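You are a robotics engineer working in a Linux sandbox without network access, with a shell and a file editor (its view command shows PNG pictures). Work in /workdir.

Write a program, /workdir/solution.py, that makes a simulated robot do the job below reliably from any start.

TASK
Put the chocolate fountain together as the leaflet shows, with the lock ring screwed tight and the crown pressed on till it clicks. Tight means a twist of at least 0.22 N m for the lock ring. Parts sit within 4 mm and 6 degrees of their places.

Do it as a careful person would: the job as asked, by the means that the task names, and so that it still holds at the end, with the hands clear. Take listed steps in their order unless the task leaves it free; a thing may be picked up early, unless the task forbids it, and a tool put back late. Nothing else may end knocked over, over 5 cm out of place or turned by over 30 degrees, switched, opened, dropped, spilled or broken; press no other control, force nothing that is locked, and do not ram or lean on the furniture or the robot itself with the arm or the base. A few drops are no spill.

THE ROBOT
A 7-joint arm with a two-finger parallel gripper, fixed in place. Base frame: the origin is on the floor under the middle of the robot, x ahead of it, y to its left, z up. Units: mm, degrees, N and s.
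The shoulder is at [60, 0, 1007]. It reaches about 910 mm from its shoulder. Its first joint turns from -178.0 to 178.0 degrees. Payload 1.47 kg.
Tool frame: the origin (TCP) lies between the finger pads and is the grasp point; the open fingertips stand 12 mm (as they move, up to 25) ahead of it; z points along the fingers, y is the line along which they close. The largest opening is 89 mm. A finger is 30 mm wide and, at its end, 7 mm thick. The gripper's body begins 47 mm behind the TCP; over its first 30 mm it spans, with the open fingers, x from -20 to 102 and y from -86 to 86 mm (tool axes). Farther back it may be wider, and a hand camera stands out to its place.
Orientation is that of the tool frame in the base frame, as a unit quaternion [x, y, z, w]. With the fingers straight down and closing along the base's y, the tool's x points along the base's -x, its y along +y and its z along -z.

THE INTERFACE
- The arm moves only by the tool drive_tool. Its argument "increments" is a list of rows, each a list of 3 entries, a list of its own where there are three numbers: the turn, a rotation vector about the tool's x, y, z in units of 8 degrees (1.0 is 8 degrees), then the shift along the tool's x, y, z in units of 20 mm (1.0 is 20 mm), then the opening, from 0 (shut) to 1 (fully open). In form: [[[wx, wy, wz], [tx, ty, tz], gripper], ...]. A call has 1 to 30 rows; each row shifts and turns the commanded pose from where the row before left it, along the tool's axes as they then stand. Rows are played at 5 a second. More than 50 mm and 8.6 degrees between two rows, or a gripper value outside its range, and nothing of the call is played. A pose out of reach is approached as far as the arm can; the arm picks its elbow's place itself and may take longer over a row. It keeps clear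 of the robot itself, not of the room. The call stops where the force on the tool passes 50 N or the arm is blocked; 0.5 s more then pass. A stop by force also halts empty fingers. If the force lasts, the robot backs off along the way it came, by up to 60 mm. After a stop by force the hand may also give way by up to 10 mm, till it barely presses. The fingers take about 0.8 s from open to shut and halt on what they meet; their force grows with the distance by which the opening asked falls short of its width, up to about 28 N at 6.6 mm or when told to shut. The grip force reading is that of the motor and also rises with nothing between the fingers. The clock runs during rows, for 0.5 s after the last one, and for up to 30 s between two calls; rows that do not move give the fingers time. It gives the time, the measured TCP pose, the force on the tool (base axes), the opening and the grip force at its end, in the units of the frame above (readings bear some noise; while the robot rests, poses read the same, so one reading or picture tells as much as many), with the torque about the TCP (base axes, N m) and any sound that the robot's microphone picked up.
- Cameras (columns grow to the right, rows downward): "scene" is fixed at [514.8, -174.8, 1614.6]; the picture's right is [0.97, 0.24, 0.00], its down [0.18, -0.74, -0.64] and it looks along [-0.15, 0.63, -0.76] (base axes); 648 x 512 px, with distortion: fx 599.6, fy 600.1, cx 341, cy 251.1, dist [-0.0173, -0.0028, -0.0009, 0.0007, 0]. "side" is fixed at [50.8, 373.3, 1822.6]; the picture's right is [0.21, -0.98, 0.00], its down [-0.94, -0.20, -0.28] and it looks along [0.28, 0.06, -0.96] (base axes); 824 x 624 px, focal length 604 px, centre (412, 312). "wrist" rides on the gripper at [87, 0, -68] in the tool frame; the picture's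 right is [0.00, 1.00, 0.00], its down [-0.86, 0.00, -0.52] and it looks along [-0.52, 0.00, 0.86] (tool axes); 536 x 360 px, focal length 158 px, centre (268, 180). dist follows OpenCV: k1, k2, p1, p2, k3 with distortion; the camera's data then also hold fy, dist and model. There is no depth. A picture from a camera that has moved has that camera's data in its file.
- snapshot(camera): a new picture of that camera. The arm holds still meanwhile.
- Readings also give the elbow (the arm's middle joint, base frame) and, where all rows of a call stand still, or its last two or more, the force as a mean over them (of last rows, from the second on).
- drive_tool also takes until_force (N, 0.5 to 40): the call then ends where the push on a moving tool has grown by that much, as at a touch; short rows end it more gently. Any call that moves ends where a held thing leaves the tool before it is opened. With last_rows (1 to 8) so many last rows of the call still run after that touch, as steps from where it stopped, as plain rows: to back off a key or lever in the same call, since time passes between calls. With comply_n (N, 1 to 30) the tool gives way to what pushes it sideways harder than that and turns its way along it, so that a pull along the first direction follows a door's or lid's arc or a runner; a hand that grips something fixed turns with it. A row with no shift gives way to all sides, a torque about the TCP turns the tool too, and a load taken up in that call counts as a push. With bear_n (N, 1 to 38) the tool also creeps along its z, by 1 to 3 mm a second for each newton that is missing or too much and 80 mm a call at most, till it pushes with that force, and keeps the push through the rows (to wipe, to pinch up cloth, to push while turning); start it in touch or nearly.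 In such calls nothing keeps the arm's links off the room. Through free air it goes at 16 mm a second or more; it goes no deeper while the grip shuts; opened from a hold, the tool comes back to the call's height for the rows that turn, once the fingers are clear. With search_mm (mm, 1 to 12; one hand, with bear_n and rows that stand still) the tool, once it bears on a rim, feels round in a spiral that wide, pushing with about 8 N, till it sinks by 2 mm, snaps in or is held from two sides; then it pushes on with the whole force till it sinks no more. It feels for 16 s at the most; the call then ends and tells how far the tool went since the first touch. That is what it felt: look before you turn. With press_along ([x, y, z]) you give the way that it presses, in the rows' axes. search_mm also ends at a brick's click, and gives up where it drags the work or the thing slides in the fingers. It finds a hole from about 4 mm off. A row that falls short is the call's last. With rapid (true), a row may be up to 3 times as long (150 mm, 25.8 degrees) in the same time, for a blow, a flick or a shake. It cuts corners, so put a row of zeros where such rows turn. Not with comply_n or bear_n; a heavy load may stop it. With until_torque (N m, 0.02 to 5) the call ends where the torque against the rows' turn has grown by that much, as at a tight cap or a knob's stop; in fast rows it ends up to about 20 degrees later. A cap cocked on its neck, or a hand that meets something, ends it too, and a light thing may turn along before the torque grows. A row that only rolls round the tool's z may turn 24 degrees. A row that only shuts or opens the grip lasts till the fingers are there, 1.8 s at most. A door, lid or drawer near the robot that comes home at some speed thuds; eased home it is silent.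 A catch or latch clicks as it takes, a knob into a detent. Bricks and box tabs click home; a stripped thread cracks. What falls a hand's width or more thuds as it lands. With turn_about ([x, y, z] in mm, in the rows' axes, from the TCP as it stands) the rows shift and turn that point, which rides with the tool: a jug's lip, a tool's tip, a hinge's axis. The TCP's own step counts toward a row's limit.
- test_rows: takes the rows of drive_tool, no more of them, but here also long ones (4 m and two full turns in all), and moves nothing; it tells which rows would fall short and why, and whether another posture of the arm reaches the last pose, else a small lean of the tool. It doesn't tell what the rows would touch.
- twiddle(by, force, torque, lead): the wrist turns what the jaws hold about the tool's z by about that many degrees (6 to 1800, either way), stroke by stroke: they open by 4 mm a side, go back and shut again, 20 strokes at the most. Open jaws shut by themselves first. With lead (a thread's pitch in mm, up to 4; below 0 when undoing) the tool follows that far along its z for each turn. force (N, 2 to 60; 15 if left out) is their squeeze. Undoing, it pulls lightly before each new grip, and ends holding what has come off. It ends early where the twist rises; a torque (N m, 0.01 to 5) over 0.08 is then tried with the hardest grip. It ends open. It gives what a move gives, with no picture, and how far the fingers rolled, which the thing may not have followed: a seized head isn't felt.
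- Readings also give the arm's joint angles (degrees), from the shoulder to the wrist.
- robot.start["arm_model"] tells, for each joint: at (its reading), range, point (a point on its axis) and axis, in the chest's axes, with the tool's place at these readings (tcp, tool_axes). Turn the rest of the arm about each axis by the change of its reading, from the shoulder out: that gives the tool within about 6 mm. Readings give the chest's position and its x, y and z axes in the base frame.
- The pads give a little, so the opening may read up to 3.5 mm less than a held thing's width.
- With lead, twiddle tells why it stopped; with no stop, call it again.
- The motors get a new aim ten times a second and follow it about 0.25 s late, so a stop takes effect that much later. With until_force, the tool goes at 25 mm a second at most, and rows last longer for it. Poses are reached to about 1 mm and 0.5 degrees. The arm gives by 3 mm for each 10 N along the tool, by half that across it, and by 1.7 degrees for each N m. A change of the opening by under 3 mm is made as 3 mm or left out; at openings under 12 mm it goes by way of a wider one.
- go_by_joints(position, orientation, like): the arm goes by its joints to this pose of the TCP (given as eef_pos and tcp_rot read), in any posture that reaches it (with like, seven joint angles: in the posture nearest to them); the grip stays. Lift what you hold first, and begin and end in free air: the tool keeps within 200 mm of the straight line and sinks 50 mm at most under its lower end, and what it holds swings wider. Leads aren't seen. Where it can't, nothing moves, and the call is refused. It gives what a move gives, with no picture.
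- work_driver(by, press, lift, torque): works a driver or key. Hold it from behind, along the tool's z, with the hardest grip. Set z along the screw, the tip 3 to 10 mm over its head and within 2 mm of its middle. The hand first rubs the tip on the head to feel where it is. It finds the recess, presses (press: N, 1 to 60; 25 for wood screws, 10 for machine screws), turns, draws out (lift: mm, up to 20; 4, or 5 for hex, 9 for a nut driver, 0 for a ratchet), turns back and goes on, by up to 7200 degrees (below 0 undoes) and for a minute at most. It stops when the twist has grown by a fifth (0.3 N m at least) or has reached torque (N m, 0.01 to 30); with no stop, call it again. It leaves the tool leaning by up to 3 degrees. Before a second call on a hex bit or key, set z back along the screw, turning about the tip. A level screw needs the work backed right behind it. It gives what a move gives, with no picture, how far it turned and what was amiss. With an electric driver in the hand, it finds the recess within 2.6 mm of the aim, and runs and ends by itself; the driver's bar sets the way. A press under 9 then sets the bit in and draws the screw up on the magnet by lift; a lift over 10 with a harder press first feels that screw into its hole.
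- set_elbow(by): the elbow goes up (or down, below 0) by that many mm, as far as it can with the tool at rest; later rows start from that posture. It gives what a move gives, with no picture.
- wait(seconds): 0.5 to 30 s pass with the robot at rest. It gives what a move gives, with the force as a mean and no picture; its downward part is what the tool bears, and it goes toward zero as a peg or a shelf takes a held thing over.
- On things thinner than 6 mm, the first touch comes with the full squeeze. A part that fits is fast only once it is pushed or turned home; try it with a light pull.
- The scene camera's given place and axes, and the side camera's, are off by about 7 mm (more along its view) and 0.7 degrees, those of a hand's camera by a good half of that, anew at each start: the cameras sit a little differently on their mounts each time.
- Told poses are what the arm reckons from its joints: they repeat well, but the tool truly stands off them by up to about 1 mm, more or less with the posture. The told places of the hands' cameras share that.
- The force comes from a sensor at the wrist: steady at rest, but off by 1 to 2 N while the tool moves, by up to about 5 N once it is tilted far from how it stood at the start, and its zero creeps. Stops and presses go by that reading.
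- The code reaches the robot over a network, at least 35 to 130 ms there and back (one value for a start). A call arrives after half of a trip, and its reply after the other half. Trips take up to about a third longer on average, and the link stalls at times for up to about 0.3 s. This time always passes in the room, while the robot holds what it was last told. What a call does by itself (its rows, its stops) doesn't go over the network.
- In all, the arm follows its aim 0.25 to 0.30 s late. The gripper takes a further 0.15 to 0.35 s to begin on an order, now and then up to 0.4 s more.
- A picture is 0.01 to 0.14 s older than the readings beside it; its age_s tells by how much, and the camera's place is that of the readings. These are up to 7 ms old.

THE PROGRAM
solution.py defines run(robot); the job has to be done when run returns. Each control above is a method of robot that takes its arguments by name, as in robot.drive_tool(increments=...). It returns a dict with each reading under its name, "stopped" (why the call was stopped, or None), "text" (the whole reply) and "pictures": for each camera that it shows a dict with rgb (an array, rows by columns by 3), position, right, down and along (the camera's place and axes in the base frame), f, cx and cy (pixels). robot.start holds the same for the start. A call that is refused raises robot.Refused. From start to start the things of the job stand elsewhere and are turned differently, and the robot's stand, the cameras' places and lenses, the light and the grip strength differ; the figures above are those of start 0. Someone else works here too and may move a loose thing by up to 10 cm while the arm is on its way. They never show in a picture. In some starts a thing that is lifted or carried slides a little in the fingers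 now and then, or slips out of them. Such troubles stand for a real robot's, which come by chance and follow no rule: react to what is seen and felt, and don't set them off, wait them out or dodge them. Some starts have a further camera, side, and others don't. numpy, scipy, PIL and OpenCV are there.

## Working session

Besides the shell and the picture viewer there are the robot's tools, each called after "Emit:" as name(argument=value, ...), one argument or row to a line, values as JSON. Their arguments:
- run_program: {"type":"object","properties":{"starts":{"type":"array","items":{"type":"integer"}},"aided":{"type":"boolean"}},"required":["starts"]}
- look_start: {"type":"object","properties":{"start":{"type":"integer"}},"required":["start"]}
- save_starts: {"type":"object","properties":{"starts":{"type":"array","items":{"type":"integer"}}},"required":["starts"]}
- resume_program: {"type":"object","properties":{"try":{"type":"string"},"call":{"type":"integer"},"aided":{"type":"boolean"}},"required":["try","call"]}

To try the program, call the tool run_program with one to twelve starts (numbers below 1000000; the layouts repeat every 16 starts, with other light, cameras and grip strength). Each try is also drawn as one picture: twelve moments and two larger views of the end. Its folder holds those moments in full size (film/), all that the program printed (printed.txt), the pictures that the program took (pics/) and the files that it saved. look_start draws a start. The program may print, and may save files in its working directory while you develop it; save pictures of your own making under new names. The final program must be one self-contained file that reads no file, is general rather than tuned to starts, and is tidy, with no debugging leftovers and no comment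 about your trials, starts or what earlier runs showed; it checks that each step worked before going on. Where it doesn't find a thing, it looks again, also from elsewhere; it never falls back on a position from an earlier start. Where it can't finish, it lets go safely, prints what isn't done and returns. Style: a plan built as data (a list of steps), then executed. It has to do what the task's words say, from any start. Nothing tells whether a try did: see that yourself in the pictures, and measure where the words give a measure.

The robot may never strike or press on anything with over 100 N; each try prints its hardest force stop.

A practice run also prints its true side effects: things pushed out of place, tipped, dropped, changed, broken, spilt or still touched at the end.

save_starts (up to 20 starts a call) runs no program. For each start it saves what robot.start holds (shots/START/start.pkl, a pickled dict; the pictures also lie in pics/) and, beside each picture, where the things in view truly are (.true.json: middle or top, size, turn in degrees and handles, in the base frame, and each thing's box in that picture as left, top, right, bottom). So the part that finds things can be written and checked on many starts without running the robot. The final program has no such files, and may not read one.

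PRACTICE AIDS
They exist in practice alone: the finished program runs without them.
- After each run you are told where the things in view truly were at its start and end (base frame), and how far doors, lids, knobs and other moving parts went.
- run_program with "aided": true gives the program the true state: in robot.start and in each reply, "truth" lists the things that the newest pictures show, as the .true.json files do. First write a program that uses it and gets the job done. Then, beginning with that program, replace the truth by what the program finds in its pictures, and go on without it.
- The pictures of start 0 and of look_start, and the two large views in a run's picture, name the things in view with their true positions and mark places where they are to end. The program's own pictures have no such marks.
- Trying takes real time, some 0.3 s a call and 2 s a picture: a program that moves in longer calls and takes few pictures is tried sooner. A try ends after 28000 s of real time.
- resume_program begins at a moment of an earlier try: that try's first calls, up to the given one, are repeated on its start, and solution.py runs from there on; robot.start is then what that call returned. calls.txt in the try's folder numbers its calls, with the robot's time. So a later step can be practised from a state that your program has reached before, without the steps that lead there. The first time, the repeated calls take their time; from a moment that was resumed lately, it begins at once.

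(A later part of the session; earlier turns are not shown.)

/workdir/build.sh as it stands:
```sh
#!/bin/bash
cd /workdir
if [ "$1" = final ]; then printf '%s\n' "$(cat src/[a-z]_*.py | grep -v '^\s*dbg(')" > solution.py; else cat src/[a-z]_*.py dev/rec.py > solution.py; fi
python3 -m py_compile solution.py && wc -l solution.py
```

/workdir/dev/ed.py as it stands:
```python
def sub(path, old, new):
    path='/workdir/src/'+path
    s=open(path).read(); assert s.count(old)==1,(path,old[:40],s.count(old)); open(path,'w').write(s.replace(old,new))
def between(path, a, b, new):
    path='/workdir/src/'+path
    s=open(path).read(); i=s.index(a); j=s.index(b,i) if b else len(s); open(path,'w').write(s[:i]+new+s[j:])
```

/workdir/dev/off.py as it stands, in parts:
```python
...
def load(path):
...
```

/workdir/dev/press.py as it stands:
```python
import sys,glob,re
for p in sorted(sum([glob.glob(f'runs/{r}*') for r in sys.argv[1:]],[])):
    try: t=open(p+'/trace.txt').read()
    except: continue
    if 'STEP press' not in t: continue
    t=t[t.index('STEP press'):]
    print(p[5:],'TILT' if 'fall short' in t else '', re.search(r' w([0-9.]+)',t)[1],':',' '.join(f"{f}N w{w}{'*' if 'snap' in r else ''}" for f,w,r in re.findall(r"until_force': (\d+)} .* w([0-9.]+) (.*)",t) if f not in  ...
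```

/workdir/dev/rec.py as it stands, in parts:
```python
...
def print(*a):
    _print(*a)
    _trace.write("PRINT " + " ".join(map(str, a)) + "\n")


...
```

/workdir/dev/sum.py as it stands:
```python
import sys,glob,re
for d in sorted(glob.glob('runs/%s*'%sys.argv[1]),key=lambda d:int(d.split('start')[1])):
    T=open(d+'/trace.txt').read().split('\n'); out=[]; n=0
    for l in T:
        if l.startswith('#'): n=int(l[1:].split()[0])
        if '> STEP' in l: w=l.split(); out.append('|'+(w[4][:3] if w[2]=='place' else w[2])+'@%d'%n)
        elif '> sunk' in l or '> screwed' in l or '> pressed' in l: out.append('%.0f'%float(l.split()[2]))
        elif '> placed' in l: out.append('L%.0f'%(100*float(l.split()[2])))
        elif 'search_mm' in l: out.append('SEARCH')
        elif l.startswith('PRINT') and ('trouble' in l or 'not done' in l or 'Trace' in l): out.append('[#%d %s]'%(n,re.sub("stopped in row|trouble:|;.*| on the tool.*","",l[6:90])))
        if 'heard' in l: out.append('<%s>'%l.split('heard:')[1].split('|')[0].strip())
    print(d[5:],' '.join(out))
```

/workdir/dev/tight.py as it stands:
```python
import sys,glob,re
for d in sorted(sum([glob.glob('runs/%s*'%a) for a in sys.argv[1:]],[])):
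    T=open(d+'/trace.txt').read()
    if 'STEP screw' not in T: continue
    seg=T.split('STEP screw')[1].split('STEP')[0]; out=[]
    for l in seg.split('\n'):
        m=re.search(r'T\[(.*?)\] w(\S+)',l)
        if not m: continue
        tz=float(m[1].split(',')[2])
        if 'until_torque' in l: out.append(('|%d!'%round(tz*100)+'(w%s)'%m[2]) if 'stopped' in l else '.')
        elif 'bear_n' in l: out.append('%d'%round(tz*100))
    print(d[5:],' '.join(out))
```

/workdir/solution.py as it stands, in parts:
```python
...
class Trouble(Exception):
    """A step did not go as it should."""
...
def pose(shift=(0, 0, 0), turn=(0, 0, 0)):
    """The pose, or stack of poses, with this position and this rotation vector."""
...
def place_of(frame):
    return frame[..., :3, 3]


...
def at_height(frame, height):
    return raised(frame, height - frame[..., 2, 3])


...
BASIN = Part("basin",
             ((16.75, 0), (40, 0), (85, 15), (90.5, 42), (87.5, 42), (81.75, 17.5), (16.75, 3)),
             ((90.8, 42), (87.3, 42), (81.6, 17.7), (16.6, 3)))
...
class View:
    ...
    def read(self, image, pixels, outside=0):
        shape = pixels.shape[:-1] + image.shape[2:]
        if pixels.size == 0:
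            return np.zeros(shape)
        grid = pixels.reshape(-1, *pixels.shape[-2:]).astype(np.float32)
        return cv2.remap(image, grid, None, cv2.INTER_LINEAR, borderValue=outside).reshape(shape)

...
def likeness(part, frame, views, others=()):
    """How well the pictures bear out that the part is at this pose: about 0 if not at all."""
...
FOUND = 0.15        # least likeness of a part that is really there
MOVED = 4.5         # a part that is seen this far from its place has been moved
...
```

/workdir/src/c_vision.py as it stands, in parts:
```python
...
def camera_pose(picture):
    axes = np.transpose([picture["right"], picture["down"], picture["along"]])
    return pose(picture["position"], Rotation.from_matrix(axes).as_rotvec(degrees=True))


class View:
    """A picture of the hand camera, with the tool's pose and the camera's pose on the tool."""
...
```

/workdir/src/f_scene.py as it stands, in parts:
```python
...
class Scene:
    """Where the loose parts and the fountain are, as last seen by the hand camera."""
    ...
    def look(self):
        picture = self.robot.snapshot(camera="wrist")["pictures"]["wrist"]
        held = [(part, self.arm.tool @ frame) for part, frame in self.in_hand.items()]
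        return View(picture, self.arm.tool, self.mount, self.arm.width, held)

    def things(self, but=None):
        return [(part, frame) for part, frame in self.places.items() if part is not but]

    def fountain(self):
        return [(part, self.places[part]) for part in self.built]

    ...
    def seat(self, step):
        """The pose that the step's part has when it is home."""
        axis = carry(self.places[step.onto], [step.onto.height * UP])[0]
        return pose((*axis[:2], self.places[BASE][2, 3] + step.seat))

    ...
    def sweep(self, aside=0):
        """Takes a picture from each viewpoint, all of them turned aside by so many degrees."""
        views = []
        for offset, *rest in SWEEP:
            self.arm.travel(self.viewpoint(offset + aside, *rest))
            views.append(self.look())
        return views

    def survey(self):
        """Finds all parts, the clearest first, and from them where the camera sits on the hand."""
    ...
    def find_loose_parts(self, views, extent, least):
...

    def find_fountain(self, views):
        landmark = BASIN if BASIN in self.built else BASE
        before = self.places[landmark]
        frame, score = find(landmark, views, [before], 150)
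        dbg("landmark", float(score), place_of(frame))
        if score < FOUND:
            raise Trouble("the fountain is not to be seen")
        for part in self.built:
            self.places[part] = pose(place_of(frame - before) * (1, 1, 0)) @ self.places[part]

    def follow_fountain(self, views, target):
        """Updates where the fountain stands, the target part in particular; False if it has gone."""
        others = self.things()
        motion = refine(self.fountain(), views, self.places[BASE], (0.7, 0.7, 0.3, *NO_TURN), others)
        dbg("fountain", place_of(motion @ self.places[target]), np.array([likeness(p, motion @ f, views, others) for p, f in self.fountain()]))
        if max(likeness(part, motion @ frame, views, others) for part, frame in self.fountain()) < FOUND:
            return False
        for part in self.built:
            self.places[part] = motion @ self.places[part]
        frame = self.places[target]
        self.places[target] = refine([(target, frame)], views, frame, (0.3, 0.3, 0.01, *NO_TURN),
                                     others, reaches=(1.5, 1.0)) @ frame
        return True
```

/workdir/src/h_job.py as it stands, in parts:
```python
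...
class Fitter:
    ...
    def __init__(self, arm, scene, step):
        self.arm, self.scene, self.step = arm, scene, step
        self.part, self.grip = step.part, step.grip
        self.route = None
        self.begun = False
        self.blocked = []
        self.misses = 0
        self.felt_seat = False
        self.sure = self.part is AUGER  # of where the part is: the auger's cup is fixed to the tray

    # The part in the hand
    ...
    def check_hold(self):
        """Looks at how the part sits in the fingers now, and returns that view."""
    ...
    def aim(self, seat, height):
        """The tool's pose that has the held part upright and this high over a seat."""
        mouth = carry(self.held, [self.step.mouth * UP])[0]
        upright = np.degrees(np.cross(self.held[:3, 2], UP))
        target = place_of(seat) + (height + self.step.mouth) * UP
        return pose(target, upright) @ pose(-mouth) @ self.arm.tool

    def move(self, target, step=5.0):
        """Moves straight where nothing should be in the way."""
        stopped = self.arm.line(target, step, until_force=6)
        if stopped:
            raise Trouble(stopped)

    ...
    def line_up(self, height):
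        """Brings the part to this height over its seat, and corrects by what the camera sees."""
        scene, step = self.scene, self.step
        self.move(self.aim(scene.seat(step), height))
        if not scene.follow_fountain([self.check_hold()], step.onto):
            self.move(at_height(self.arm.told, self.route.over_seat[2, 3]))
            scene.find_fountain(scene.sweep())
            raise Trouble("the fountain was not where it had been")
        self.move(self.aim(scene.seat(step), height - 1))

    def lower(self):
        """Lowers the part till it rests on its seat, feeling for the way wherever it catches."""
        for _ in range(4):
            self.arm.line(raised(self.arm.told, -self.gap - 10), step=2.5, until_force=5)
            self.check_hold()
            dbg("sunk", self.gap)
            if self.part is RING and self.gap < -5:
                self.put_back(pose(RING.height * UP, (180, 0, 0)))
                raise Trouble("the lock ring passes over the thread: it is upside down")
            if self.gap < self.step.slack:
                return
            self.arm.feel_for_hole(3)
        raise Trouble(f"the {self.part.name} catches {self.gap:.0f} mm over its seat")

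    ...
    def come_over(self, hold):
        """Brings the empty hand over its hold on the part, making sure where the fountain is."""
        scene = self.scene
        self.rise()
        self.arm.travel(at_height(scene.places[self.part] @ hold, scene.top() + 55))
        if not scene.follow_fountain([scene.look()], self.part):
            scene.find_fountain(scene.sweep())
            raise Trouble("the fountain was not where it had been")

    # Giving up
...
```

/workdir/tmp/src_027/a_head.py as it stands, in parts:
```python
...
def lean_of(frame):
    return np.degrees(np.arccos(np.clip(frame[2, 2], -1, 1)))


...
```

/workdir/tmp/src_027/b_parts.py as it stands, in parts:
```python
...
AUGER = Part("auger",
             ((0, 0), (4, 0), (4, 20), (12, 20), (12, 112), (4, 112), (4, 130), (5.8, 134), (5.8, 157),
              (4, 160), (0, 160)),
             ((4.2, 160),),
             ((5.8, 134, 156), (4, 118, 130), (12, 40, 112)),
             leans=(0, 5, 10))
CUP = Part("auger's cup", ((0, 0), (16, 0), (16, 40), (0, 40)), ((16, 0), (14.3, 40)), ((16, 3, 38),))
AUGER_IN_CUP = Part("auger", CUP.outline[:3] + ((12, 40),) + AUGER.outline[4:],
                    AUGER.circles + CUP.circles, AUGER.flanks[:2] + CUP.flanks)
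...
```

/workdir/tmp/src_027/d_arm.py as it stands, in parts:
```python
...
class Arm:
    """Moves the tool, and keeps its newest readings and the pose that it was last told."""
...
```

```bash
cd /workdir; cp -r src tmp/src_027; python3 dev/sum.py 027; python3 dev/press.py 027; python3 dev/tight.py 027; n=$(grep -n "belief shifted at small" runs/027_start2000/trace.txt | cut -d: -f1); sed -n "$n,+14p" runs/027_start2000/trace.txt | cut -c1-190; grep -A26 "STEP press" runs/027_start2000/trace.txt | cut -c1-170 | tail -20
```

```text
027_start2000 |bas@19 [#53  the fountain was not where it had been] 2 L60 |loc@66 0 L54 |screw@90 -0 |tow@129 -1 L30 |aug@153 1 L32 |lar@178 -0 L49 |med@205 0 L25 |sma@232 [#249   9: the force] [#272  the fountain was not where it had been] 20 SEARCH 11 SEARCH 2 L18 |cro@291 -1 L30 |press@315 1 2 <snap> 0
027_start2002 |bas@19 0 L56 |loc@43 [#77  the fountain was not where it had been] -0 L42 |screw@90 -1 |tow@141 0 L35 |aug@165 -0 L1 [#190  the auger is not to be seen on its seat] L9 |lar@211 -1 L46 |med@238 -0 L26 |sma@265 [#273  the small tier is not where it was] L0 2 L24 |cro@319 -1 L29 |press@343 0 0 <snap> -0
027_start2003 |bas@19 [#56  the fountain was not where it had been] 0 L61 |loc@69 [#75  the lock ring is not where it was] L1 0 L46 |screw@121 -0 |tow@161 [#195  the fountain was not where it had been] -0 L38 |aug@208 -0 L48 |lar@233 -0 L58 |med@260 -0 L31 |sma@287 0 L30 |cro@311 [#345  the fountain was not where it had been] -0 L37 |press@358 2 2 <snap> 1
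027_start2000 TILT 41.2 : 15N w32.1 24N w35.1*
027_start2002  40.8 : 15N w41.2 24N w35.2*
027_start2003  41.2 : 15N w41.2 24N w50.0*
027_start2000 . . . . . . . |-4!(w53.6) 16 37 45
027_start2002 . . . . . . . |-7!(w53.5) 0 30 39 34 23 19 2 60 |-9!(w54.0) 23 42 59
027_start2003 . . . . . . . |-10!(w53.6) -3 19 40 67
PRINT belief shifted at small tier
#244 drive n9  t483.9 p[543.5, 317.5, 1065.7] F[-0.1, 0.0, -0.2] T[-0.03, -0.01, -0.01] w39.6 g27.9 
#245 drive n9  t486.4 p[482.3, 512.4, 1065.5] F[-0.1, -0.1, -0.2] T[-0.02, -0.01, -0.01] w39.6 g27.9 
#246 drive n7 {'until_force': 6} t488.4 p[462.7, 526.9, 1061.2] F[0.0, -0.1, -0.4] T[0.0, 0.01, -0.01] w39.6 g28.4 
#247 snap  {'small  tier': ([459.0, 532.0], 1013.0, -45.0, 0)}
   > hold [-0.02 -0.05  0.71] [ 0.   -0.03  0.  ] 0.47 centre [ 459.29  531.54 1029.3 ] lean 0.33
   > fountain [459.5  531.66 833.28] [ 0.    0.2   0.   -0.05 -0.17  0.   -0.1 ]
#248 drive n3 {'until_force': 6} t489.8 p[463.0, 527.0, 1059.7] F[-0.2, 0.0, -0.1] T[-0.04, -0.02, -0.02] w39.6 g27.7 
#249 drive n13 {'until_force': 6} t492.3 p[463.1, 526.8, 1028.6] F[-0.1, 0.2, 0.1] T[-0.07, -0.06, -0.02] w39.6 g27.8 stopped in row 9: the force on the tool changed by as much as was asked;
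PRINT trouble: stopped in row 9: the force on the tool changed by as much as was asked; the commanded pose now lies on the row's line, as far along as the tool got
#250 drive n10 {'until_force': 6} t494.9 p[463.0, 526.8, 1065.5] F[-0.1, -0.1, -0.6] T[0.03, 0.01, -0.02] w39.6 g28.2 
#251 drive n3  t496.1 p[483.3, 511.8, 1064.8] F[0.1, -0.2, -0.4] T[0.01, 0.02, -0.02] w39.6 g28.2 
#252 drive n8 {'until_force': 6} t498.4 p[462.5, 527.3, 1061.4] F[0.0, 0.2, -0.1] T[-0.06, 0.0, 0.02] w39.6 g28.1 
#253 snap  {'medium  tier': ([479.0, 517.0], 885.0, -32.0, 0), 'small  tier': ([459.0, 532.0], 1009.0, -44.0, 6)}
   > hold [-0.12  0.05  0.38] [-0.01 -0.02  0.  ] 0.16 centre [ 458.58  531.94 1029.92] lean 0.38
#317 test would fall short: row 1 (row 1: the arm is stretched; short by 8.0 mm and 8.0 degrees; no clear posture reaches the last pose from here; it does with the tool t
#318 drive n6  t619.8 p[484.7, 522.4, 1052.6] F[-0.1, 0.1, -0.3] T[-0.02, -0.02, -0.02] w41.2 g0.1 
#319 snap  
   > fountain [479.85 516.23 959.39] [0.   0.57 0.   0.   0.27 0.37 0.01 0.13 0.33]
#320 drive n9 {'until_force': 6} t622.4 p[485.0, 522.9, 1021.6] F[-0.3, 0.1, -0.1] T[-0.02, -0.06, -0.02] w41.2 g0.0 
#321 drive n1  t623.2 p[485.0, 522.9, 1021.7] F[-0.2, 0.3, 0.0] T[-0.05, -0.04, -0.02] w41.2 g0.1 
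#322 drive n10 {'until_force': 5} t625.4 p[485.5, 522.7, 1012.8] F[0.0, 0.1, 0.5] T[-0.06, 0.0, -0.02] w41.2 g0.1 stopped in row 8: the force on the tool changed by as mu
   > pressed 1.1
#323 drive n4 {'until_force': 6} t626.8 p[484.4, 522.9, 1021.0] F[0.5, 0.2, -0.3] T[-0.02, 0.06, -0.01] w41.2 g0.0 
#324 drive n1  t627.6 p[484.3, 522.9, 1021.0] F[0.1, 0.0, 0.0] T[0.0, 0.02, -0.01] w41.2 g0.1 
#325 drive n14 {'until_force': 15} t630.9 p[484.0, 525.1, 1013.9] F[-1.1, 1.2, 1.7] T[-0.02, 0.03, -0.03] w32.1 g0.3 stopped in row 13: the force on the tool changed by a
   > pressed 2.12
#326 drive n4 {'until_force': 6} t632.3 p[486.4, 521.7, 1019.1] F[0.6, 0.1, -0.2] T[-0.01, 0.09, 0.0] w40.7 g0.2 
#327 drive n1  t633.2 p[486.4, 521.8, 1019.1] F[0.3, -0.1, -0.2] T[0.0, 0.03, -0.01] w40.7 g0.2 
#328 drive n18 {'until_force': 24} t637.3 p[487.5, 524.3, 1012.1] F[0.1, -0.7, 1.7] T[0.01, 0.05, 0.02] w35.1 g0.1 heard: snap | stopped in row 17: the force on the tool 
   > pressed 0.26
PRINT the crown clicked
#329 drive n5  t638.9 p[487.3, 523.8, 1052.0] F[-0.1, -0.5, -0.3] T[0.06, -0.03, -0.01] w41.2 g0.1 
#330 drive n15  t642.6 p[481.3, 156.9, 1107.5] F[0.1, -0.2, -0.2] T[0.01, -0.02, -0.03] w41.2 g0.1 
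PRINT the fountain is put together
```

```bash
cd /workdir && python3 - <<'EOF'
import glob,re,collections
d=collections.defaultdict(list)
for p in glob.glob('runs/02[56]*')+glob.glob('runs/017*'):
    step=''
    for l in open(p+'/trace.txt'):
        if 'STEP' in l: step=l.split('STEP')[1].strip()
        m=re.match(r' *> fountain \[.*\] \[(.*)\]',l)
        if m: d[step].append(max(map(float,m[1].split())))
for k,v in d.items(): print(k,sorted(v)[:6],sorted(v)[len(v)//2])
EOF
```

```text
place the basin [0.19, 0.21, 0.24, 0.29, 0.3, 0.31] 0.49
place the lock ring [0.37, 0.38, 0.39, 0.39, 0.4, 0.4] 0.48
screw the lock ring [0.46, 0.48, 0.5, 0.5, 0.51, 0.52] 0.55
place the tower [0.51, 0.52, 0.52, 0.52, 0.52, 0.53] 0.63
place the auger [0.45, 0.52, 0.52, 0.52, 0.53, 0.54] 0.68
place the large tier [0.32, 0.33, 0.33, 0.34, 0.36, 0.37] 0.46
place the medium tier [0.31, 0.36, 0.4, 0.43, 0.44, 0.46] 0.6
place the small tier [0.36, 0.39, 0.42, 0.43, 0.45, 0.46] 0.61
place the crown [0.48, 0.48, 0.49, 0.51, 0.51, 0.51] 0.57
press the crown [0.5, 0.51, 0.52, 0.52, 0.52, 0.52] 0.57
```

```bash
cd /workdir && cat > tmp/e.py <<'EOF'
exec(open('dev/ed.py').read())
sub('f_scene.py', '''    def find_fountain(self, views):
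''', '''    def find_fountain(self, views):
        """Finds the fountain again, and returns whether it has stayed where it was."""
''')
sub('f_scene.py', '''        for part in self.built:
            self.places[part] = pose(place_of(frame - before) * (1, 1, 0)) @ self.places[part]
''', '''        shift = place_of(frame - before) * (1, 1, 0)
        for part in self.built:
            self.places[part] = pose(shift) @ self.places[part]
        return norm(shift) < MOVED
''')
sub('f_scene.py', '''        if max(likeness(part, motion @ frame, views, others) for part, frame in self.fountain()) < FOUND:
''', '''        least = 1.6 * FOUND if BASIN in self.built else FOUND
        if max(likeness(part, motion @ frame, views, others) for part, frame in self.fountain()) < least:
''')
sub('h_job.py', '''        self.felt_seat = False
        self.sure = self.part''', '''        self.felt_seat = False
        self.fountain_stayed = False
        self.sure = self.part''')
between('h_job.py', '''        if not scene.follow_fountain([self.check_hold()], step.onto):''', '''    def lower(self):''', '''        self.check_fountain(self.check_hold(), step.onto)
        self.move(self.aim(scene.seat(step), height - 1))

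    def check_fountain(self, view, target):
        """Follows the fountain in this view, or else looks for it from all round."""
        if self.scene.follow_fountain([view], target) or self.fountain_stayed:
            return
        if self.route:
            self.move(at_height(self.arm.told, self.route.over_seat[2, 3]))
        self.fountain_stayed = self.scene.find_fountain(self.scene.sweep())
        raise Trouble("the fountain was not to be seen at its place")

''')
sub('h_job.py', '''        if not scene.follow_fountain([scene.look()], self.part):
            scene.find_fountain(scene.sweep())
            raise Trouble("the fountain was not where it had been")
''', '''        self.check_fountain(scene.look(), self.part)
''')
sub('h_job.py', '''        self.route = None
        self.begun = False
        self.blocked = []
        self.misses = 0
        self.felt_seat = False
        self.fountain_stayed = False
''', '''        self.route = None
        self.begun = False
        self.blocked = []               # poses of the tool in grasps that failed
        self.misses = 0                 # searches that did not find the part
        self.felt_seat = False          # the part was let go resting at the height of its seat
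        self.fountain_stayed = False    # a look from all round has shown it at its place
''')
EOF
python3 tmp/e.py; ./build.sh final; cp -r src tmp/src_028; cp solution.py tmp/final_028.py; sed -n '/^class Fitter/,/def set_upright/p' solution.py; grep -n "#" solution.py | grep -v -- "# ---" | cut -c1-130 | head -50
```

```text
1311 solution.py
class Fitter:
    """Carries out one step of the plan.  Its actions can be taken up again after a Trouble."""

    def __init__(self, arm, scene, step):
        self.arm, self.scene, self.step = arm, scene, step
        self.part, self.grip = step.part, step.grip
        self.route = None
        self.begun = False
        self.blocked = []               # poses of the tool in grasps that failed
        self.misses = 0                 # searches that did not find the part
        self.felt_seat = False          # the part was let go resting at the height of its seat
        self.fountain_stayed = False    # a look from all round has shown it at its place
        self.sure = self.part is AUGER  # of where the part is: the auger's cup is fixed to the tray

    # The part in the hand

    @property
    def held(self):
        return self.arm.tool @ self.scene.in_hand[self.part]

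    @property
    def gap(self):
        """How far the held part is above its seat."""
        return self.held[2, 3] - self.scene.seat(self.step)[2, 3]

    def has_part(self):
        """Whether the shut fingers stand as far apart as the part is wide."""
        width = self.grip.width
        return self.arm.opening == 0 and abs(self.arm.width - width) < 3.5 + width / 25

    def check_hold(self):
        """Looks at how the part sits in the fingers now, and returns that view."""
        if not self.has_part():
            raise Trouble(f"the {self.part.name} is not in the fingers")
        view, pivot = self.scene.look(), pose(place_of(self.arm.tool @ self.grip.contact))
        if self.grip.play:
            frame = track(self.part, self.held, view, pivot, self.grip.play, self.scene.things())
            self.scene.in_hand[self.part] = inv(self.arm.tool) @ frame
        return view

    def aim(self, seat, height):
        """The tool's pose that has the held part upright and this high over a seat."""
        mouth = carry(self.held, [self.step.mouth * UP])[0]
        upright = np.degrees(np.cross(self.held[:3, 2], UP))
        target = place_of(seat) + (height + self.step.mouth) * UP
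        return pose(target, upright) @ pose(-mouth) @ self.arm.tool

    def move(self, target, step=5.0):
        """Moves straight where nothing should be in the way."""
        stopped = self.arm.line(target, step, until_force=6)
        if stopped:
            raise Trouble(stopped)

    def rise(self):
        height = self.scene.top() + 55
        if self.arm.tool[2, 3] < height - 5:
            self.arm.line(at_height(self.arm.told, height))

    # Placing

    def place(self):
        """Takes the part and lowers it onto the fountain."""
        arm, scene, step = self.arm, self.scene, self.step
        if self.has_part() and self.grip is step.grip:
            self.move(at_height(arm.tool, self.route.over_seat[2, 3]))
        else:
            if self.begun or self.part not in scene.places:
                self.take_stock()
            self.begun = True
            if self.part in scene.built:
                return
            self.set_upright()
            self.take(step.grip, scene.seat(step))
        arm.travel(self.route.over_seat)
        arm.heard = ""
        for height in step.stops:
            self.line_up(height)
        self.lower()
        self.let_go(scene.seat(step))
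        self.felt_seat = True
        views = [scene.look()]
        if not scene.is_home(step, views):
            raise Trouble(f"the {self.part.name} is not to be seen on its seat")
        scene.build_in(step, views)

    def take_stock(self):
        """Looks at everything anew after a mishap, farther round each time that the part isn't found."""
        scene, part = self.scene, self.part
        if part in scene.in_hand:
            scene.last_seen[part] = part.middle(self.held)
            scene.in_hand.clear()
        self.rise()
        self.arm.grip(FULL_OPENING)
        self.arm.travel(scene.rest_pose())
        scene.unfold_arm()
        views = scene.sweep(ASIDE[self.misses % len(ASIDE)])
        scene.find_fountain(views)
        if scene.is_home(self.step, views):
            return scene.build_in(self.step, views)
        before = scene.places.get(part, pose())
        scene.find_loose_parts(views, extent=min(150 + 75 * self.misses, 300),
                               least=2 * FOUND if self.felt_seat else FOUND)
        if part in scene.places:
            self.sure = norm(place_of(scene.places[part] - before)[:2]) < MOVED and not lies(before)
            self.felt_seat = False
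        elif self.felt_seat:
            scene.build_in(self.step, views)
        else:
            self.misses += 1
            raise Trouble(f"the {part.name} is not to be seen")

    def set_upright(self):
89:    outline: tuple      # corners (radius, z) of its cross-section
90:    circles: tuple      # those (radius, z) that show as edges in a picture
91:    flanks: tuple = ()  # cylinders (radius, from z, to z) whose sides show as edges
92:    leans: tuple = (0, 9, 18)  # of its axis, after a fall
202:AT_FIRST = {AUGER: AUGER_IN_CUP}  # what a part looks like before it has been touched
204:TABLE_HEIGHT = 755.0  # nominal; the survey measures it
205:TRAY_FLOOR = 6.0      # above the table
207:STAND_RADIUS = 250.0  # the table begins farther from the shoulder than this
226:# Edges of the open gripper that stand out against the room: (from, to) in the tool's frame.
246:NO_TURN = (0.01, 0.01, 0.01)  # spread of the turns of a part that stands
633:    width: float            # of the part between the pads
634:    spot: tuple             # (radius, z) of the point of the part that lies midway between them
635:    tilts: tuple            # of the hand, to choose from
636:    pad: tuple = (0, 10)    # where the spot lies on the pads: (x, distance from the fingertips)
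637:    roll: float = 0.0       # slope of the gripped wall
638:    play: float = 0.12      # how far the camera may correct the hold; 0 where the fingers hide it
661:    action: str             # place, screw or press
664:    onto: Part              # the part that it is lined up with
665:    seat: float             # height of its foot over the table when the step is done
666:    slack: float            # any higher than this over its seat, it has caught on something
667:    stops: tuple = ()       # heights over the seat at which it is looked at and lined up
668:    mouth: float = 0.0      # z of the place on the part that has to be in line
699:# How a part that has fallen over is taken, by the number of quarter turns that it leans.
708:TIGHT = 0.35        # N m that the lock ring has to bear, safely more than the task asks
709:STROKE_END = 75.0   # how far the camera swings to either side while the hand screws
710:FOUND = 0.15        # least likeness of a part that is really there
711:MOVED = 4.5         # a part that is seen this far from its place has been moved
714:# Viewpoints for finding the parts: (bearing from the middle of the work, distance from the
715:# shoulder, swing of the camera from straight out, tilt).
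719:ASIDE = (0, 12, -12)  # turns of the whole sweep, for looking again from elsewhere
890:            if part is not AUGER:  # which can stand nowhere but in its cup
1013:        self.blocked = []               # poses of the tool in grasps that failed
1014:        self.misses = 0                 # searches that did not find the part
1015:        self.felt_seat = False          # the part was let go resting at the height of its seat
1016:        self.fountain_stayed = False    # a look from all round has shown it at its place
1017:        self.sure = self.part is AUGER  # of where the part is: the auger's cup is fixed to the tray
1019:    # The part in the hand
1063:    # Placing
1210:    # Fastening
1277:    # Giving up
```

Emit:
run_program(
  starts=[30000,30001,30002,30003,30004,30005,30006,30007],
)

```text
start 30000: the program ran to its end; ended at 645 s after 323 calls; force stops 0; side effects: none; picture: runs/028_start30000/film.png
truly, at the start (base frame, mm): chocolate fountain base middle [479.0, 516.0, 804.0], turned -164.0 degrees; fountain basin middle [243.0, 753.0, 782.0], turned 31.0 degrees; fountain tower middle [122.0, 639.0, 828.0], turned -38.0 degrees; auger middle [640.0, 420.0, 841.0], turned -47.0 degrees; large fountain tier middle [702.0, 321.0, 777.0], turned -47.0 degrees; medium fountain tier middle [594.0, 208.0, 777.0], turned -47.0 degrees; small fountain tier middle [541.0, 322.0, 777.0], turned -47.0 degrees; lock ring middle [252.0, 539.0, 769.0], turned -38.0 degrees; fountain crown middle [187.0, 589.0, 774.0], turned -38.0 degrees
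truly, at the end (base frame, mm): chocolate fountain base middle [479.0, 517.0, 804.0], turned -164.0 degrees; fountain basin middle [480.0, 517.0, 834.0], turned 9.0 degrees; fountain tower middle [479.0, 517.0, 900.0], turned -96.0 degrees; auger middle [479.0, 517.0, 917.0], turned -32.0 degrees; large fountain tier middle [479.0, 517.0, 869.0], turned -23.0 degrees; medium fountain tier middle [479.0, 517.0, 901.0], turned -33.0 degrees; small fountain tier middle [479.0, 517.0, 933.0], turned -45.0 degrees; lock ring middle [479.0, 516.0, 825.0], turned -87.0 degrees; fountain crown middle [479.0, 517.0, 970.0], turned -90.0 degrees; fountain tier tray middle [618.0, 297.0, 778.0], turned -47.0 degrees
trouble: the basin is not where it was
lock ring tightened with 0.43 N m
trouble: the auger is out of reach
the crown clicked
the fountain is put together

start 30001: the program ran to its end; ended at 557 s after 291 calls; force stops 0; side effects: none; picture: runs/028_start30001/film.png
truly, at the start (base frame, mm): chocolate fountain base middle [458.0, 88.0, 804.0], turned -42.0 degrees; fountain basin middle [501.0, 374.0, 782.0], turned -103.0 degrees; fountain tower middle [359.0, 491.0, 828.0], turned -103.0 degrees; auger middle [547.0, -132.0, 841.0], turned -96.0 degrees; large fountain tier middle [513.0, -244.0, 777.0], turned -96.0 degrees; medium fountain tier middle [357.0, -237.0, 777.0], turned -96.0 degrees; small fountain tier middle [408.0, -121.0, 777.0], turned -96.0 degrees; lock ring middle [322.0, 331.0, 769.0], turned -103.0 degrees; fountain crown middle [340.0, 411.0, 774.0], turned -103.0 degrees; fountain tier tray middle [440.0, -195.0, 778.0], turned -96.0 degrees; chocolate fountain leaflet middle [760.0, 100.0,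 888.0], turned -90.0 degrees
truly, at the end (base frame, mm): chocolate fountain base middle [458.0, 88.0, 804.0], turned -43.0 degrees; fountain basin middle [459.0, 88.0, 834.0], turned -82.0 degrees; fountain tower middle [458.0, 88.0, 900.0], turned -149.0 degrees; auger middle [458.0, 87.0, 917.0], turned -69.0 degrees; large fountain tier middle [459.0, 89.0, 869.0], turned -70.0 degrees; medium fountain tier middle [459.0, 88.0, 901.0], turned -45.0 degrees; small fountain tier middle [459.0, 88.0, 933.0], turned -80.0 degrees; lock ring middle [458.0, 88.0, 825.0], turned 170.0 degrees; fountain crown middle [458.0, 88.0, 970.0], turned -144.0 degrees; fountain tier tray middle [440.0, -195.0, 778.0], turned -96.0 degrees
lock ring tightened with 0.51 N m
trouble: stopped in row 4: the held thing left the tool; the commanded pose is now the measured one
the crown clicked
the fountain is put together

start 30002: the program ran to its end; ended at 541 s after 272 calls; force stops 0; side effects: none; picture: runs/028_start30002/film.png
truly, at the start (base frame, mm): chocolate fountain base middle [458.0, 81.0, 804.0], turned 118.0 degrees; fountain basin middle [502.0, 409.0, 782.0], turned 2.0 degrees; fountain tower middle [338.0, 434.0, 828.0], turned -87.0 degrees; auger middle [551.0, -136.0, 841.0], turned -95.0 degrees; large fountain tier middle [519.0, -249.0, 777.0], turned -95.0 degrees; medium fountain tier middle [363.0, -244.0, 777.0], turned -95.0 degrees; small fountain tier middle [412.0, -128.0, 777.0], turned -95.0 degrees; lock ring middle [345.0, 270.0, 769.0], turned -87.0 degrees; fountain crown middle [341.0, 352.0, 774.0], turned -87.0 degrees; chocolate fountain leaflet middle [760.0, 100.0, 888.0], turned -90.0 degrees
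truly, at the end (base frame, mm): chocolate fountain base middle [457.0, 81.0, 804.0], turned 118.0 degrees; fountain basin middle [456.0, 82.0, 834.0], turned 21.0 degrees; fountain tower middle [457.0, 82.0, 900.0], turned -132.0 degrees; auger middle [456.0, 81.0, 917.0], turned -68.0 degrees; large fountain tier middle [457.0, 81.0, 869.0], turned -55.0 degrees; medium fountain tier middle [458.0, 81.0, 901.0], turned -45.0 degrees; small fountain tier middle [457.0, 81.0, 933.0], turned -63.0 degrees; lock ring middle [457.0, 81.0, 825.0], turned -123.0 degrees; fountain crown middle [457.0, 82.0, 970.0], turned -127.0 degrees; fountain tier tray middle [445.0, -201.0, 778.0], turned -95.0 degrees; chocolate fountain leaflet middle [760.0, 100.0, 888.0], turned -90.0 degrees
lock ring tightened with 0.39 N m
the crown clicked
the fountain is put together

start 30003: the program ran to its end; ended at 515 s after 271 calls; force stops 0; side effects: none; picture: runs/028_start30003/film.png
truly, at the start (base frame, mm): chocolate fountain base middle [395.0, 341.0, 804.0], turned -98.0 degrees; fountain basin middle [220.0, 552.0, 782.0], turned -38.0 degrees; fountain tower middle [54.0, 472.0, 828.0], turned -38.0 degrees; auger middle [574.0, 255.0, 841.0], turned -35.0 degrees; large fountain tier middle [656.0, 172.0, 777.0], turned -35.0 degrees; medium fountain tier middle [575.0, 38.0, 777.0], turned -35.0 degrees; small fountain tier middle [498.0, 137.0, 777.0], turned -35.0 degrees; lock ring middle [184.0, 372.0, 769.0], turned -38.0 degrees; fountain crown middle [119.0, 422.0, 774.0], turned -38.0 degrees; fountain basin tray middle [186.0, 509.0, 763.0], turned -38.0 degrees; fountain tier tray middle [579.0, 130.0, 778.0], turned -35.0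 degrees; chocolate fountain leaflet middle [608.0, 537.0, 888.0], turned -45.0 degrees
truly, at the end (base frame, mm): chocolate fountain base middle [394.0, 342.0, 804.0], turned -99.0 degrees; fountain basin middle [395.0, 342.0, 834.0], turned -18.0 degrees; fountain tower middle [395.0, 342.0, 900.0], turned -83.0 degrees; auger middle [395.0, 341.0, 917.0], turned -15.0 degrees; large fountain tier middle [395.0, 343.0, 869.0], turned 10.0 degrees; medium fountain tier middle [395.0, 343.0, 901.0], turned 7.0 degrees; small fountain tier middle [395.0, 342.0, 933.0], turned -7.0 degrees; lock ring middle [395.0, 342.0, 825.0], turned -71.0 degrees; fountain crown middle [395.0, 342.0, 970.0], turned -75.0 degrees; fountain tier tray middle [579.0, 130.0, 778.0], turned -35.0 degrees
lock ring tightened with 0.60 N m
the crown clicked
the fountain is put together

start 30004: the program ran to its end; ended at 593 s after 303 calls; force stops 0; side effects: none; picture: runs/028_start30004/film.png
truly, at the start (base frame, mm): chocolate fountain base middle [443.0, 514.0, 804.0], turned -67.0 degrees; fountain basin middle [240.0, 756.0, 782.0], turned -62.0 degrees; fountain tower middle [80.0, 677.0, 828.0], turned -45.0 degrees; auger middle [610.0, 430.0, 841.0], turned -41.0 degrees; large fountain tier middle [682.0, 338.0, 777.0], turned -41.0 degrees; medium fountain tier middle [587.0, 214.0, 777.0], turned -41.0 degrees; small fountain tier middle [522.0, 321.0, 777.0], turned -41.0 degrees; lock ring middle [196.0, 561.0, 769.0], turned -45.0 degrees; fountain crown middle [138.0, 619.0, 774.0], turned -45.0 degrees; fountain tier tray middle [601.0, 306.0, 778.0], turned -41.0 degrees
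truly, at the end (base frame, mm): chocolate fountain base middle [443.0, 515.0, 804.0], turned -73.0 degrees; fountain basin middle [442.0, 516.0, 834.0], turned -114.0 degrees; fountain tower middle [443.0, 516.0, 900.0], turned -80.0 degrees; auger middle [443.0, 515.0, 917.0], turned -29.0 degrees; large fountain tier middle [443.0, 516.0, 869.0], turned -1.0 degrees; medium fountain tier middle [443.0, 516.0, 901.0], turned -25.0 degrees; small fountain tier middle [443.0, 515.0, 933.0], turned -38.0 degrees; lock ring middle [443.0, 515.0, 825.0], turned -80.0 degrees; fountain crown middle [443.0, 516.0, 970.0], turned -69.0 degrees; fountain tier tray middle [601.0, 306.0, 778.0], turned -41.0 degrees
lock ring tightened with 0.49 N m
trouble: the crown is not where it was
the crown clicked
the fountain is put together

start 30005: the program ran to its end; ended at 541 s after 275 calls; force stops 0; side effects: none; picture: runs/028_start30005/film.png
truly, at the start (base frame, mm): chocolate fountain base middle [416.0, 346.0, 804.0], turned 56.0 degrees; fountain basin middle [235.0, 619.0, 782.0], turned -47.0 degrees; fountain tower middle [58.0, 568.0, 828.0], turned -47.0 degrees; auger middle [650.0, 295.0, 841.0], turned -53.0 degrees; large fountain tier middle [703.0, 190.0, 777.0], turned -53.0 degrees; medium fountain tier middle [585.0, 88.0, 777.0], turned -53.0 degrees; small fountain tier middle [542.0, 206.0, 777.0], turned -53.0 degrees; lock ring middle [169.0, 447.0, 769.0], turned -47.0 degrees; fountain crown middle [114.0, 507.0, 774.0], turned -47.0 degrees; fountain basin tray middle [195.0, 582.0, 763.0], turned -47.0 degrees; chocolate fountain leaflet middle [643.0, 573.0, 888.0], turned -45.0 degrees
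truly, at the end (base frame, mm): chocolate fountain base middle [416.0, 346.0, 804.0], turned 52.0 degrees; fountain basin middle [416.0, 346.0, 834.0], turned -58.0 degrees; fountain tower middle [416.0, 347.0, 900.0], turned -93.0 degrees; auger middle [416.0, 346.0, 917.0], turned -36.0 degrees; large fountain tier middle [416.0, 347.0, 869.0], turned 5.0 degrees; medium fountain tier middle [416.0, 347.0, 901.0], turned -18.0 degrees; small fountain tier middle [417.0, 347.0, 933.0], turned -32.0 degrees; lock ring middle [416.0, 347.0, 825.0], turned -90.0 degrees; fountain crown middle [416.0, 347.0, 970.0], turned -88.0 degrees; fountain tier tray middle [616.0, 175.0, 778.0], turned -53.0 degrees
lock ring tightened with 0.50 N m
the crown clicked
the fountain is put together

start 30006: the program ran to its end; ended at 531 s after 271 calls; force stops 0; side effects: none; picture: runs/028_start30006/film.png
truly, at the start (base frame, mm): chocolate fountain base middle [464.0, 359.0, 804.0], turned 145.0 degrees; fountain basin middle [279.0, 640.0, 782.0], turned 113.0 degrees; fountain tower middle [111.0, 578.0, 828.0], turned -46.0 degrees; auger middle [683.0, 267.0, 841.0], turned -40.0 degrees; large fountain tier middle [757.0, 176.0, 777.0], turned -40.0 degrees; medium fountain tier middle [664.0, 50.0, 777.0], turned -40.0 degrees; small fountain tier middle [597.0, 156.0, 777.0], turned -40.0 degrees; lock ring middle [225.0, 459.0, 769.0], turned -46.0 degrees; fountain crown middle [168.0, 518.0, 774.0], turned -46.0 degrees; fountain tier tray middle [676.0, 142.0, 778.0], turned -40.0 degrees
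truly, at the end (base frame, mm): chocolate fountain base middle [463.0, 359.0, 804.0], turned 144.0 degrees; fountain basin middle [463.0, 360.0, 834.0], turned 34.0 degrees; fountain tower middle [463.0, 359.0, 900.0], turned -89.0 degrees; auger middle [463.0, 360.0, 917.0], turned -24.0 degrees; large fountain tier middle [464.0, 359.0, 869.0], turned -43.0 degrees; medium fountain tier middle [463.0, 360.0, 901.0], turned -3.0 degrees; small fountain tier middle [463.0, 359.0, 933.0], turned -14.0 degrees; lock ring middle [463.0, 359.0, 825.0], turned -81.0 degrees; fountain crown middle [463.0, 359.0, 970.0], turned -81.0 degrees; fountain tier tray middle [676.0, 142.0, 778.0], turned -40.0 degrees
lock ring tightened with 0.43 N m
the crown clicked
the fountain is put together

start 30007: the program ran to its end; ended at 581 s after 299 calls; force stops 0; side effects: none; picture: runs/028_start30007/film.png
truly, at the start (base frame, mm): chocolate fountain base middle [391.0, 263.0, 804.0], turned -169.0 degrees; fountain basin middle [217.0, 553.0, 782.0], turned -48.0 degrees; fountain tower middle [39.0, 503.0, 828.0], turned -48.0 degrees; auger middle [606.0, 223.0, 841.0], turned -46.0 degrees; large fountain tier middle [670.0, 125.0, 777.0], turned -46.0 degrees; medium fountain tier middle [566.0, 9.0, 777.0], turned -46.0 degrees; small fountain tier middle [509.0, 121.0, 777.0], turned -46.0 degrees; lock ring middle [150.0, 381.0, 769.0], turned -48.0 degrees; fountain crown middle [94.0, 442.0, 774.0], turned -48.0 degrees; fountain tier tray middle [586.0, 99.0, 778.0], turned -46.0 degrees; chocolate fountain leaflet middle [608.0, 537.0, 888.0], turned -45.0 degrees
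truly, at the end (base frame, mm): chocolate fountain base middle [392.0, 263.0, 804.0], turned -171.0 degrees; fountain basin middle [392.0, 263.0, 834.0], turned -61.0 degrees; fountain tower middle [392.0, 263.0, 900.0], turned -102.0 degrees; auger middle [392.0, 262.0, 917.0], turned -28.0 degrees; large fountain tier middle [392.0, 263.0, 869.0], turned -19.0 degrees; medium fountain tier middle [392.0, 263.0, 901.0], turned 7.0 degrees; small fountain tier middle [392.0, 263.0, 933.0], turned -22.0 degrees; lock ring middle [392.0, 263.0, 825.0], turned -94.0 degrees; fountain crown middle [392.0, 263.0, 970.0], turned -94.0 degrees; fountain tier tray middle [586.0, 99.0, 778.0], turned -46.0 degrees
lock ring tightened with 0.59 N m
trouble: the tower is not where it was
the crown clicked
the fountain is put together
```

```bash
cd /workdir && grep -n "test_rows" runs/028_start30000/calls.txt | cut -c1-60 | awk '{printf "%s | ", $0}' | cut -c1-1500; echo; for r in runs/016* runs/017* runs/025* runs/026*; do echo -n "${r#runs/}: "; grep "> route" $r/trace.txt | awk '{print $3}' | uniq -c | awk '$1>1{printf "%s×%s ", $2,$1}'; echo -n "; "; done; echo; grep -A1 "> route auger" runs/026_start2000/trace.txt | cut -c1-330 | head -12
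```

```text
20:20 56.6 s test_rows | 49:49 120.9 s test_rows | 73:73 164.8 s test_rows | 137:137 313.3 s test_rows | 182:182 387.2 s test_rows | 207:207 433.1 s test_rows | 234:234 483.1 s test_rows | 261:261 531.5 s test_rows | 285:285 576.7 s test_rows | 310:310 619.4 s test_rows | 

016_start0: auger×17 ; 016_start1: basin×2 small×2 ; 016_start2: ; 016_start3: ; 016_start4: auger×6 ; 016_start5: small×2 ; 016_start6: lock×25 ; 016_start7: ; 017_start10: ; 017_start11: crown×2 ; 017_start12: large×2 ; 017_start13: ; 017_start14: ; 017_start15: tower×2 ; 017_start4: large×2 medium×2 ; 017_start6: small×2 ; 017_start8: ; 025_start1000: ; 025_start1001: ; 025_start1002: crown×2 ; 025_start1003: ; 025_start1004: medium×2 ; 025_start1005: ; 025_start1006: ; 025_start1007: small×2 ; 026_start2000: ; 026_start2001: ; 026_start2002: ; 026_start2003: ; 026_start2004: ; 026_start2005: ; 026_start2006: ; 026_start2007: lock×2 medium×2 ; 026_start2012: ; 026_start2013: ; 026_start2014: ; 026_start2015: ; 
   > route auger 3 35.89 0.0 2.6 [ 47.  16.   4. 104.  -2.  30.   1.]
#132 test every row is in reach 
```

```bash
cd /workdir && python3 - <<'EOF'
import pickle,glob
import numpy as np
for p in ['runs/026_start2000','runs/016_start0','runs/026_start2004','runs/026_start2015']:
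    L=pickle.load(open(p+'/log.pkl','rb'))
    J=[(i,r['joint angles'],r['eef_pos']) for i,(n,k,r) in enumerate(L) if 'joint angles' in r]
    print(p)
    for i,j,e in J:
        if j[3]<32: print('  ',i,np.round(j),np.round(e))
EOF
grep -B6 -A3 -m1 "> route auger" runs/016_start0/trace.txt | cut -c1-250;  grep "> route auger" runs/016_start0/trace.txt | tail -3; grep -m4 -A1 "> route lock" runs/016_start6/trace.txt | cut -c1-250; grep "> route tower" runs/026_start2000/trace.txt
```

```text
runs/026_start2000
runs/016_start0
runs/026_start2004
runs/026_start2015
#128 drive n1  t275.5 p[478.9, 517.8, 964.6] F[-0.1, 0.0, -0.3] T[0.01, -0.02, 0.0] w55.9 g0.2 
#129 drive n5  t277.1 p[478.8, 517.7, 1022.5] F[0.5, -0.2, 0.2] T[0.02, 0.09, 0.02] w55.9 g0.0 
#130 snap  {'tower': ([479.0, 517.0], 833.0, -96.0, 0)}
   > placed 0.36
   > fountain [479.06 516.84 833.26] [0.   0.65 0.18 0.37]
   > STEP place the auger
   > route auger 3 0.0 0.0 2.65 [ 67.  17. -18. 103.  10.  31.  -6.]
#131 test every row is in reach 
#132 drive n8  t282.8 p[633.7, 416.0, 1021.9] F[0.4, 0.1, -0.1] T[-0.01, 0.06, 0.01] w55.9 g0.1 
#133 drive n1  t284.2 p[633.7, 416.1, 1021.9] F[0.2, 0.1, 0.0] T[-0.02, 0.05, 0.0] w35.9 g0.0 
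   > route auger 3 0.0 0.0 2.56 [ 69.  17. -19. 103.  10.  31.  -7.]
   > route auger 2 0.0 0.0 2.11 [ 69.  23. -22.  90.  12.  49.  -7.]
   > route auger 3 0.0 0.0 2.59 [ 69.  17. -20. 103.  11.  31.  -7.]
   > route lock ring 0 75.0 75.0 1.25 [ 10.  25.  35. 109. -17.  52. -63.]
#44 test every row is in reach 
--
   > route lock ring 0 75.0 75.0 0.94 [ 12.  24.  32. 109. -16.  52. -64.]
#51 test every row is in reach 
--
   > route lock ring 0 75.0 75.0 1.13 [ 11.  24.  34. 109. -17.  52. -63.]
#60 test every row is in reach 
--
   > route lock ring 0 75.0 75.0 1.02 [ 11.  24.  34. 109. -17.  52. -63.]
#64 test every row is in reach 
   > route tower 1 109.38 0.0 2.12 [48. 31.  4. 78. -2. 61.  1.]
```

```bash
cd /workdir && ls runs/028_start30000/pics | head -8; cat runs/028_start30000/pics/$(ls runs/028_start30000/pics | grep wrist.json | head -1); echo; grep snapshot runs/028_start30000/calls.txt | awk '{printf "%s ", $1}' | cut -c1-400; echo;  ls runs/028_start30000/pics | grep wrist.png | tr '\n' ' ' | cut -c1-300
```

```text
000_scene.json
000_scene.png
000_side.json
000_side.png
000_wrist.json
000_wrist.png
004_wrist.json
004_wrist.png
{"position": [270.2, 95.4, 1190.2], "right": [-0.0005, 1.0, -0.0008], "down": [0.8553, 0.0008, 0.5182], "along": [0.5182, -0.0003, -0.8553], "f": 158.0, "cx": 268.0, "cy": 180.0, "age_s": 0.027}
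3 5 7 9 11 13 15 17 19 23 25 32 34 36 38 40 42 44 46 48 52 54 56 59 63 66 69 72 76 78 80 83 87 90 93 96 99 140 142 144 147 151 154 157 160 165 167 169 171 173 175 177 179 181 185 187 189 192 196 199 203 206 210 212 214 217 221 224 227 230 233 237 239 241 244 248 251 254 257 260 264 266 268 271 275 278 281 284 288 290 292 295 299 302 305 308 312 

000_wrist.png 004_wrist.png 006_wrist.png 009_wrist.png 011_wrist.png 013_wrist.png 016_wrist.png 018_wrist.png 021_wrist.png 023_wrist.png 028_wrist.png 031_wrist.png 039_wrist.png 042_wrist.png 044_wrist.png 047_wrist.png 049_wrist.png 051_wrist.png 054_wrist.png 056_wrist.png 059_wrist.png 064_wr
```

```bash
cd /workdir && cat > dev/replay.py <<'EOF'
exec(open('/workdir/dev/off.py').read())
import json
def pics(path):
    out=[]
    for f in sorted(glob.glob(path+'/pics/*_wrist.png'))[1:]:
        p=json.load(open(f[:-3]+'json')); p['rgb']=cv2.imread(f)[:,:,::-1].copy(); out.append(p)
    return out
st,told,_=load('runs/026_start2000')
P=pics('runs/028_start30000')
def views(a,mount): return [View(p,camera_pose(p)@inv(told),mount,88.8) for p in P[a:a+9]]
R=type('R',(),dict(start=st)); sc=Scene(R,Arm(R)); sc.unfold_arm=lambda:None; sc.sweep=lambda a=0:views(0,told)
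def dbg(*a):
    if 'auger' in map(str,a): print(*a)
sc.survey(); print('survey',place_of(sc.places[AUGER]))
vs=views(11,sc.mount)
print('in cup',likeness(AUGER_IN_CUP,sc.places[AUGER],vs,[t for t in sc.things() if t[0] not in (AUGER,CUP)]))
sc.find_loose_parts(vs,150,FOUND)
print(place_of(sc.places[AUGER]),lean_of(sc.places[AUGER]))
EOF
python3 dev/replay.py
```

```text
search auger 0.46024346351623535 [638.99 425.47 760.33]
survey [638.36 422.46 760.76]
in cup 0.50977534
again auger 0.17291536927223206 0.40496965885593234 [638.16 422.33 760.76]
near auger 0.20315533876419067 [752.4 503.2 837.1] 10.7 upright 0.11442090570926666
[738.96 509.37 758.52] 10.67291560041946
```

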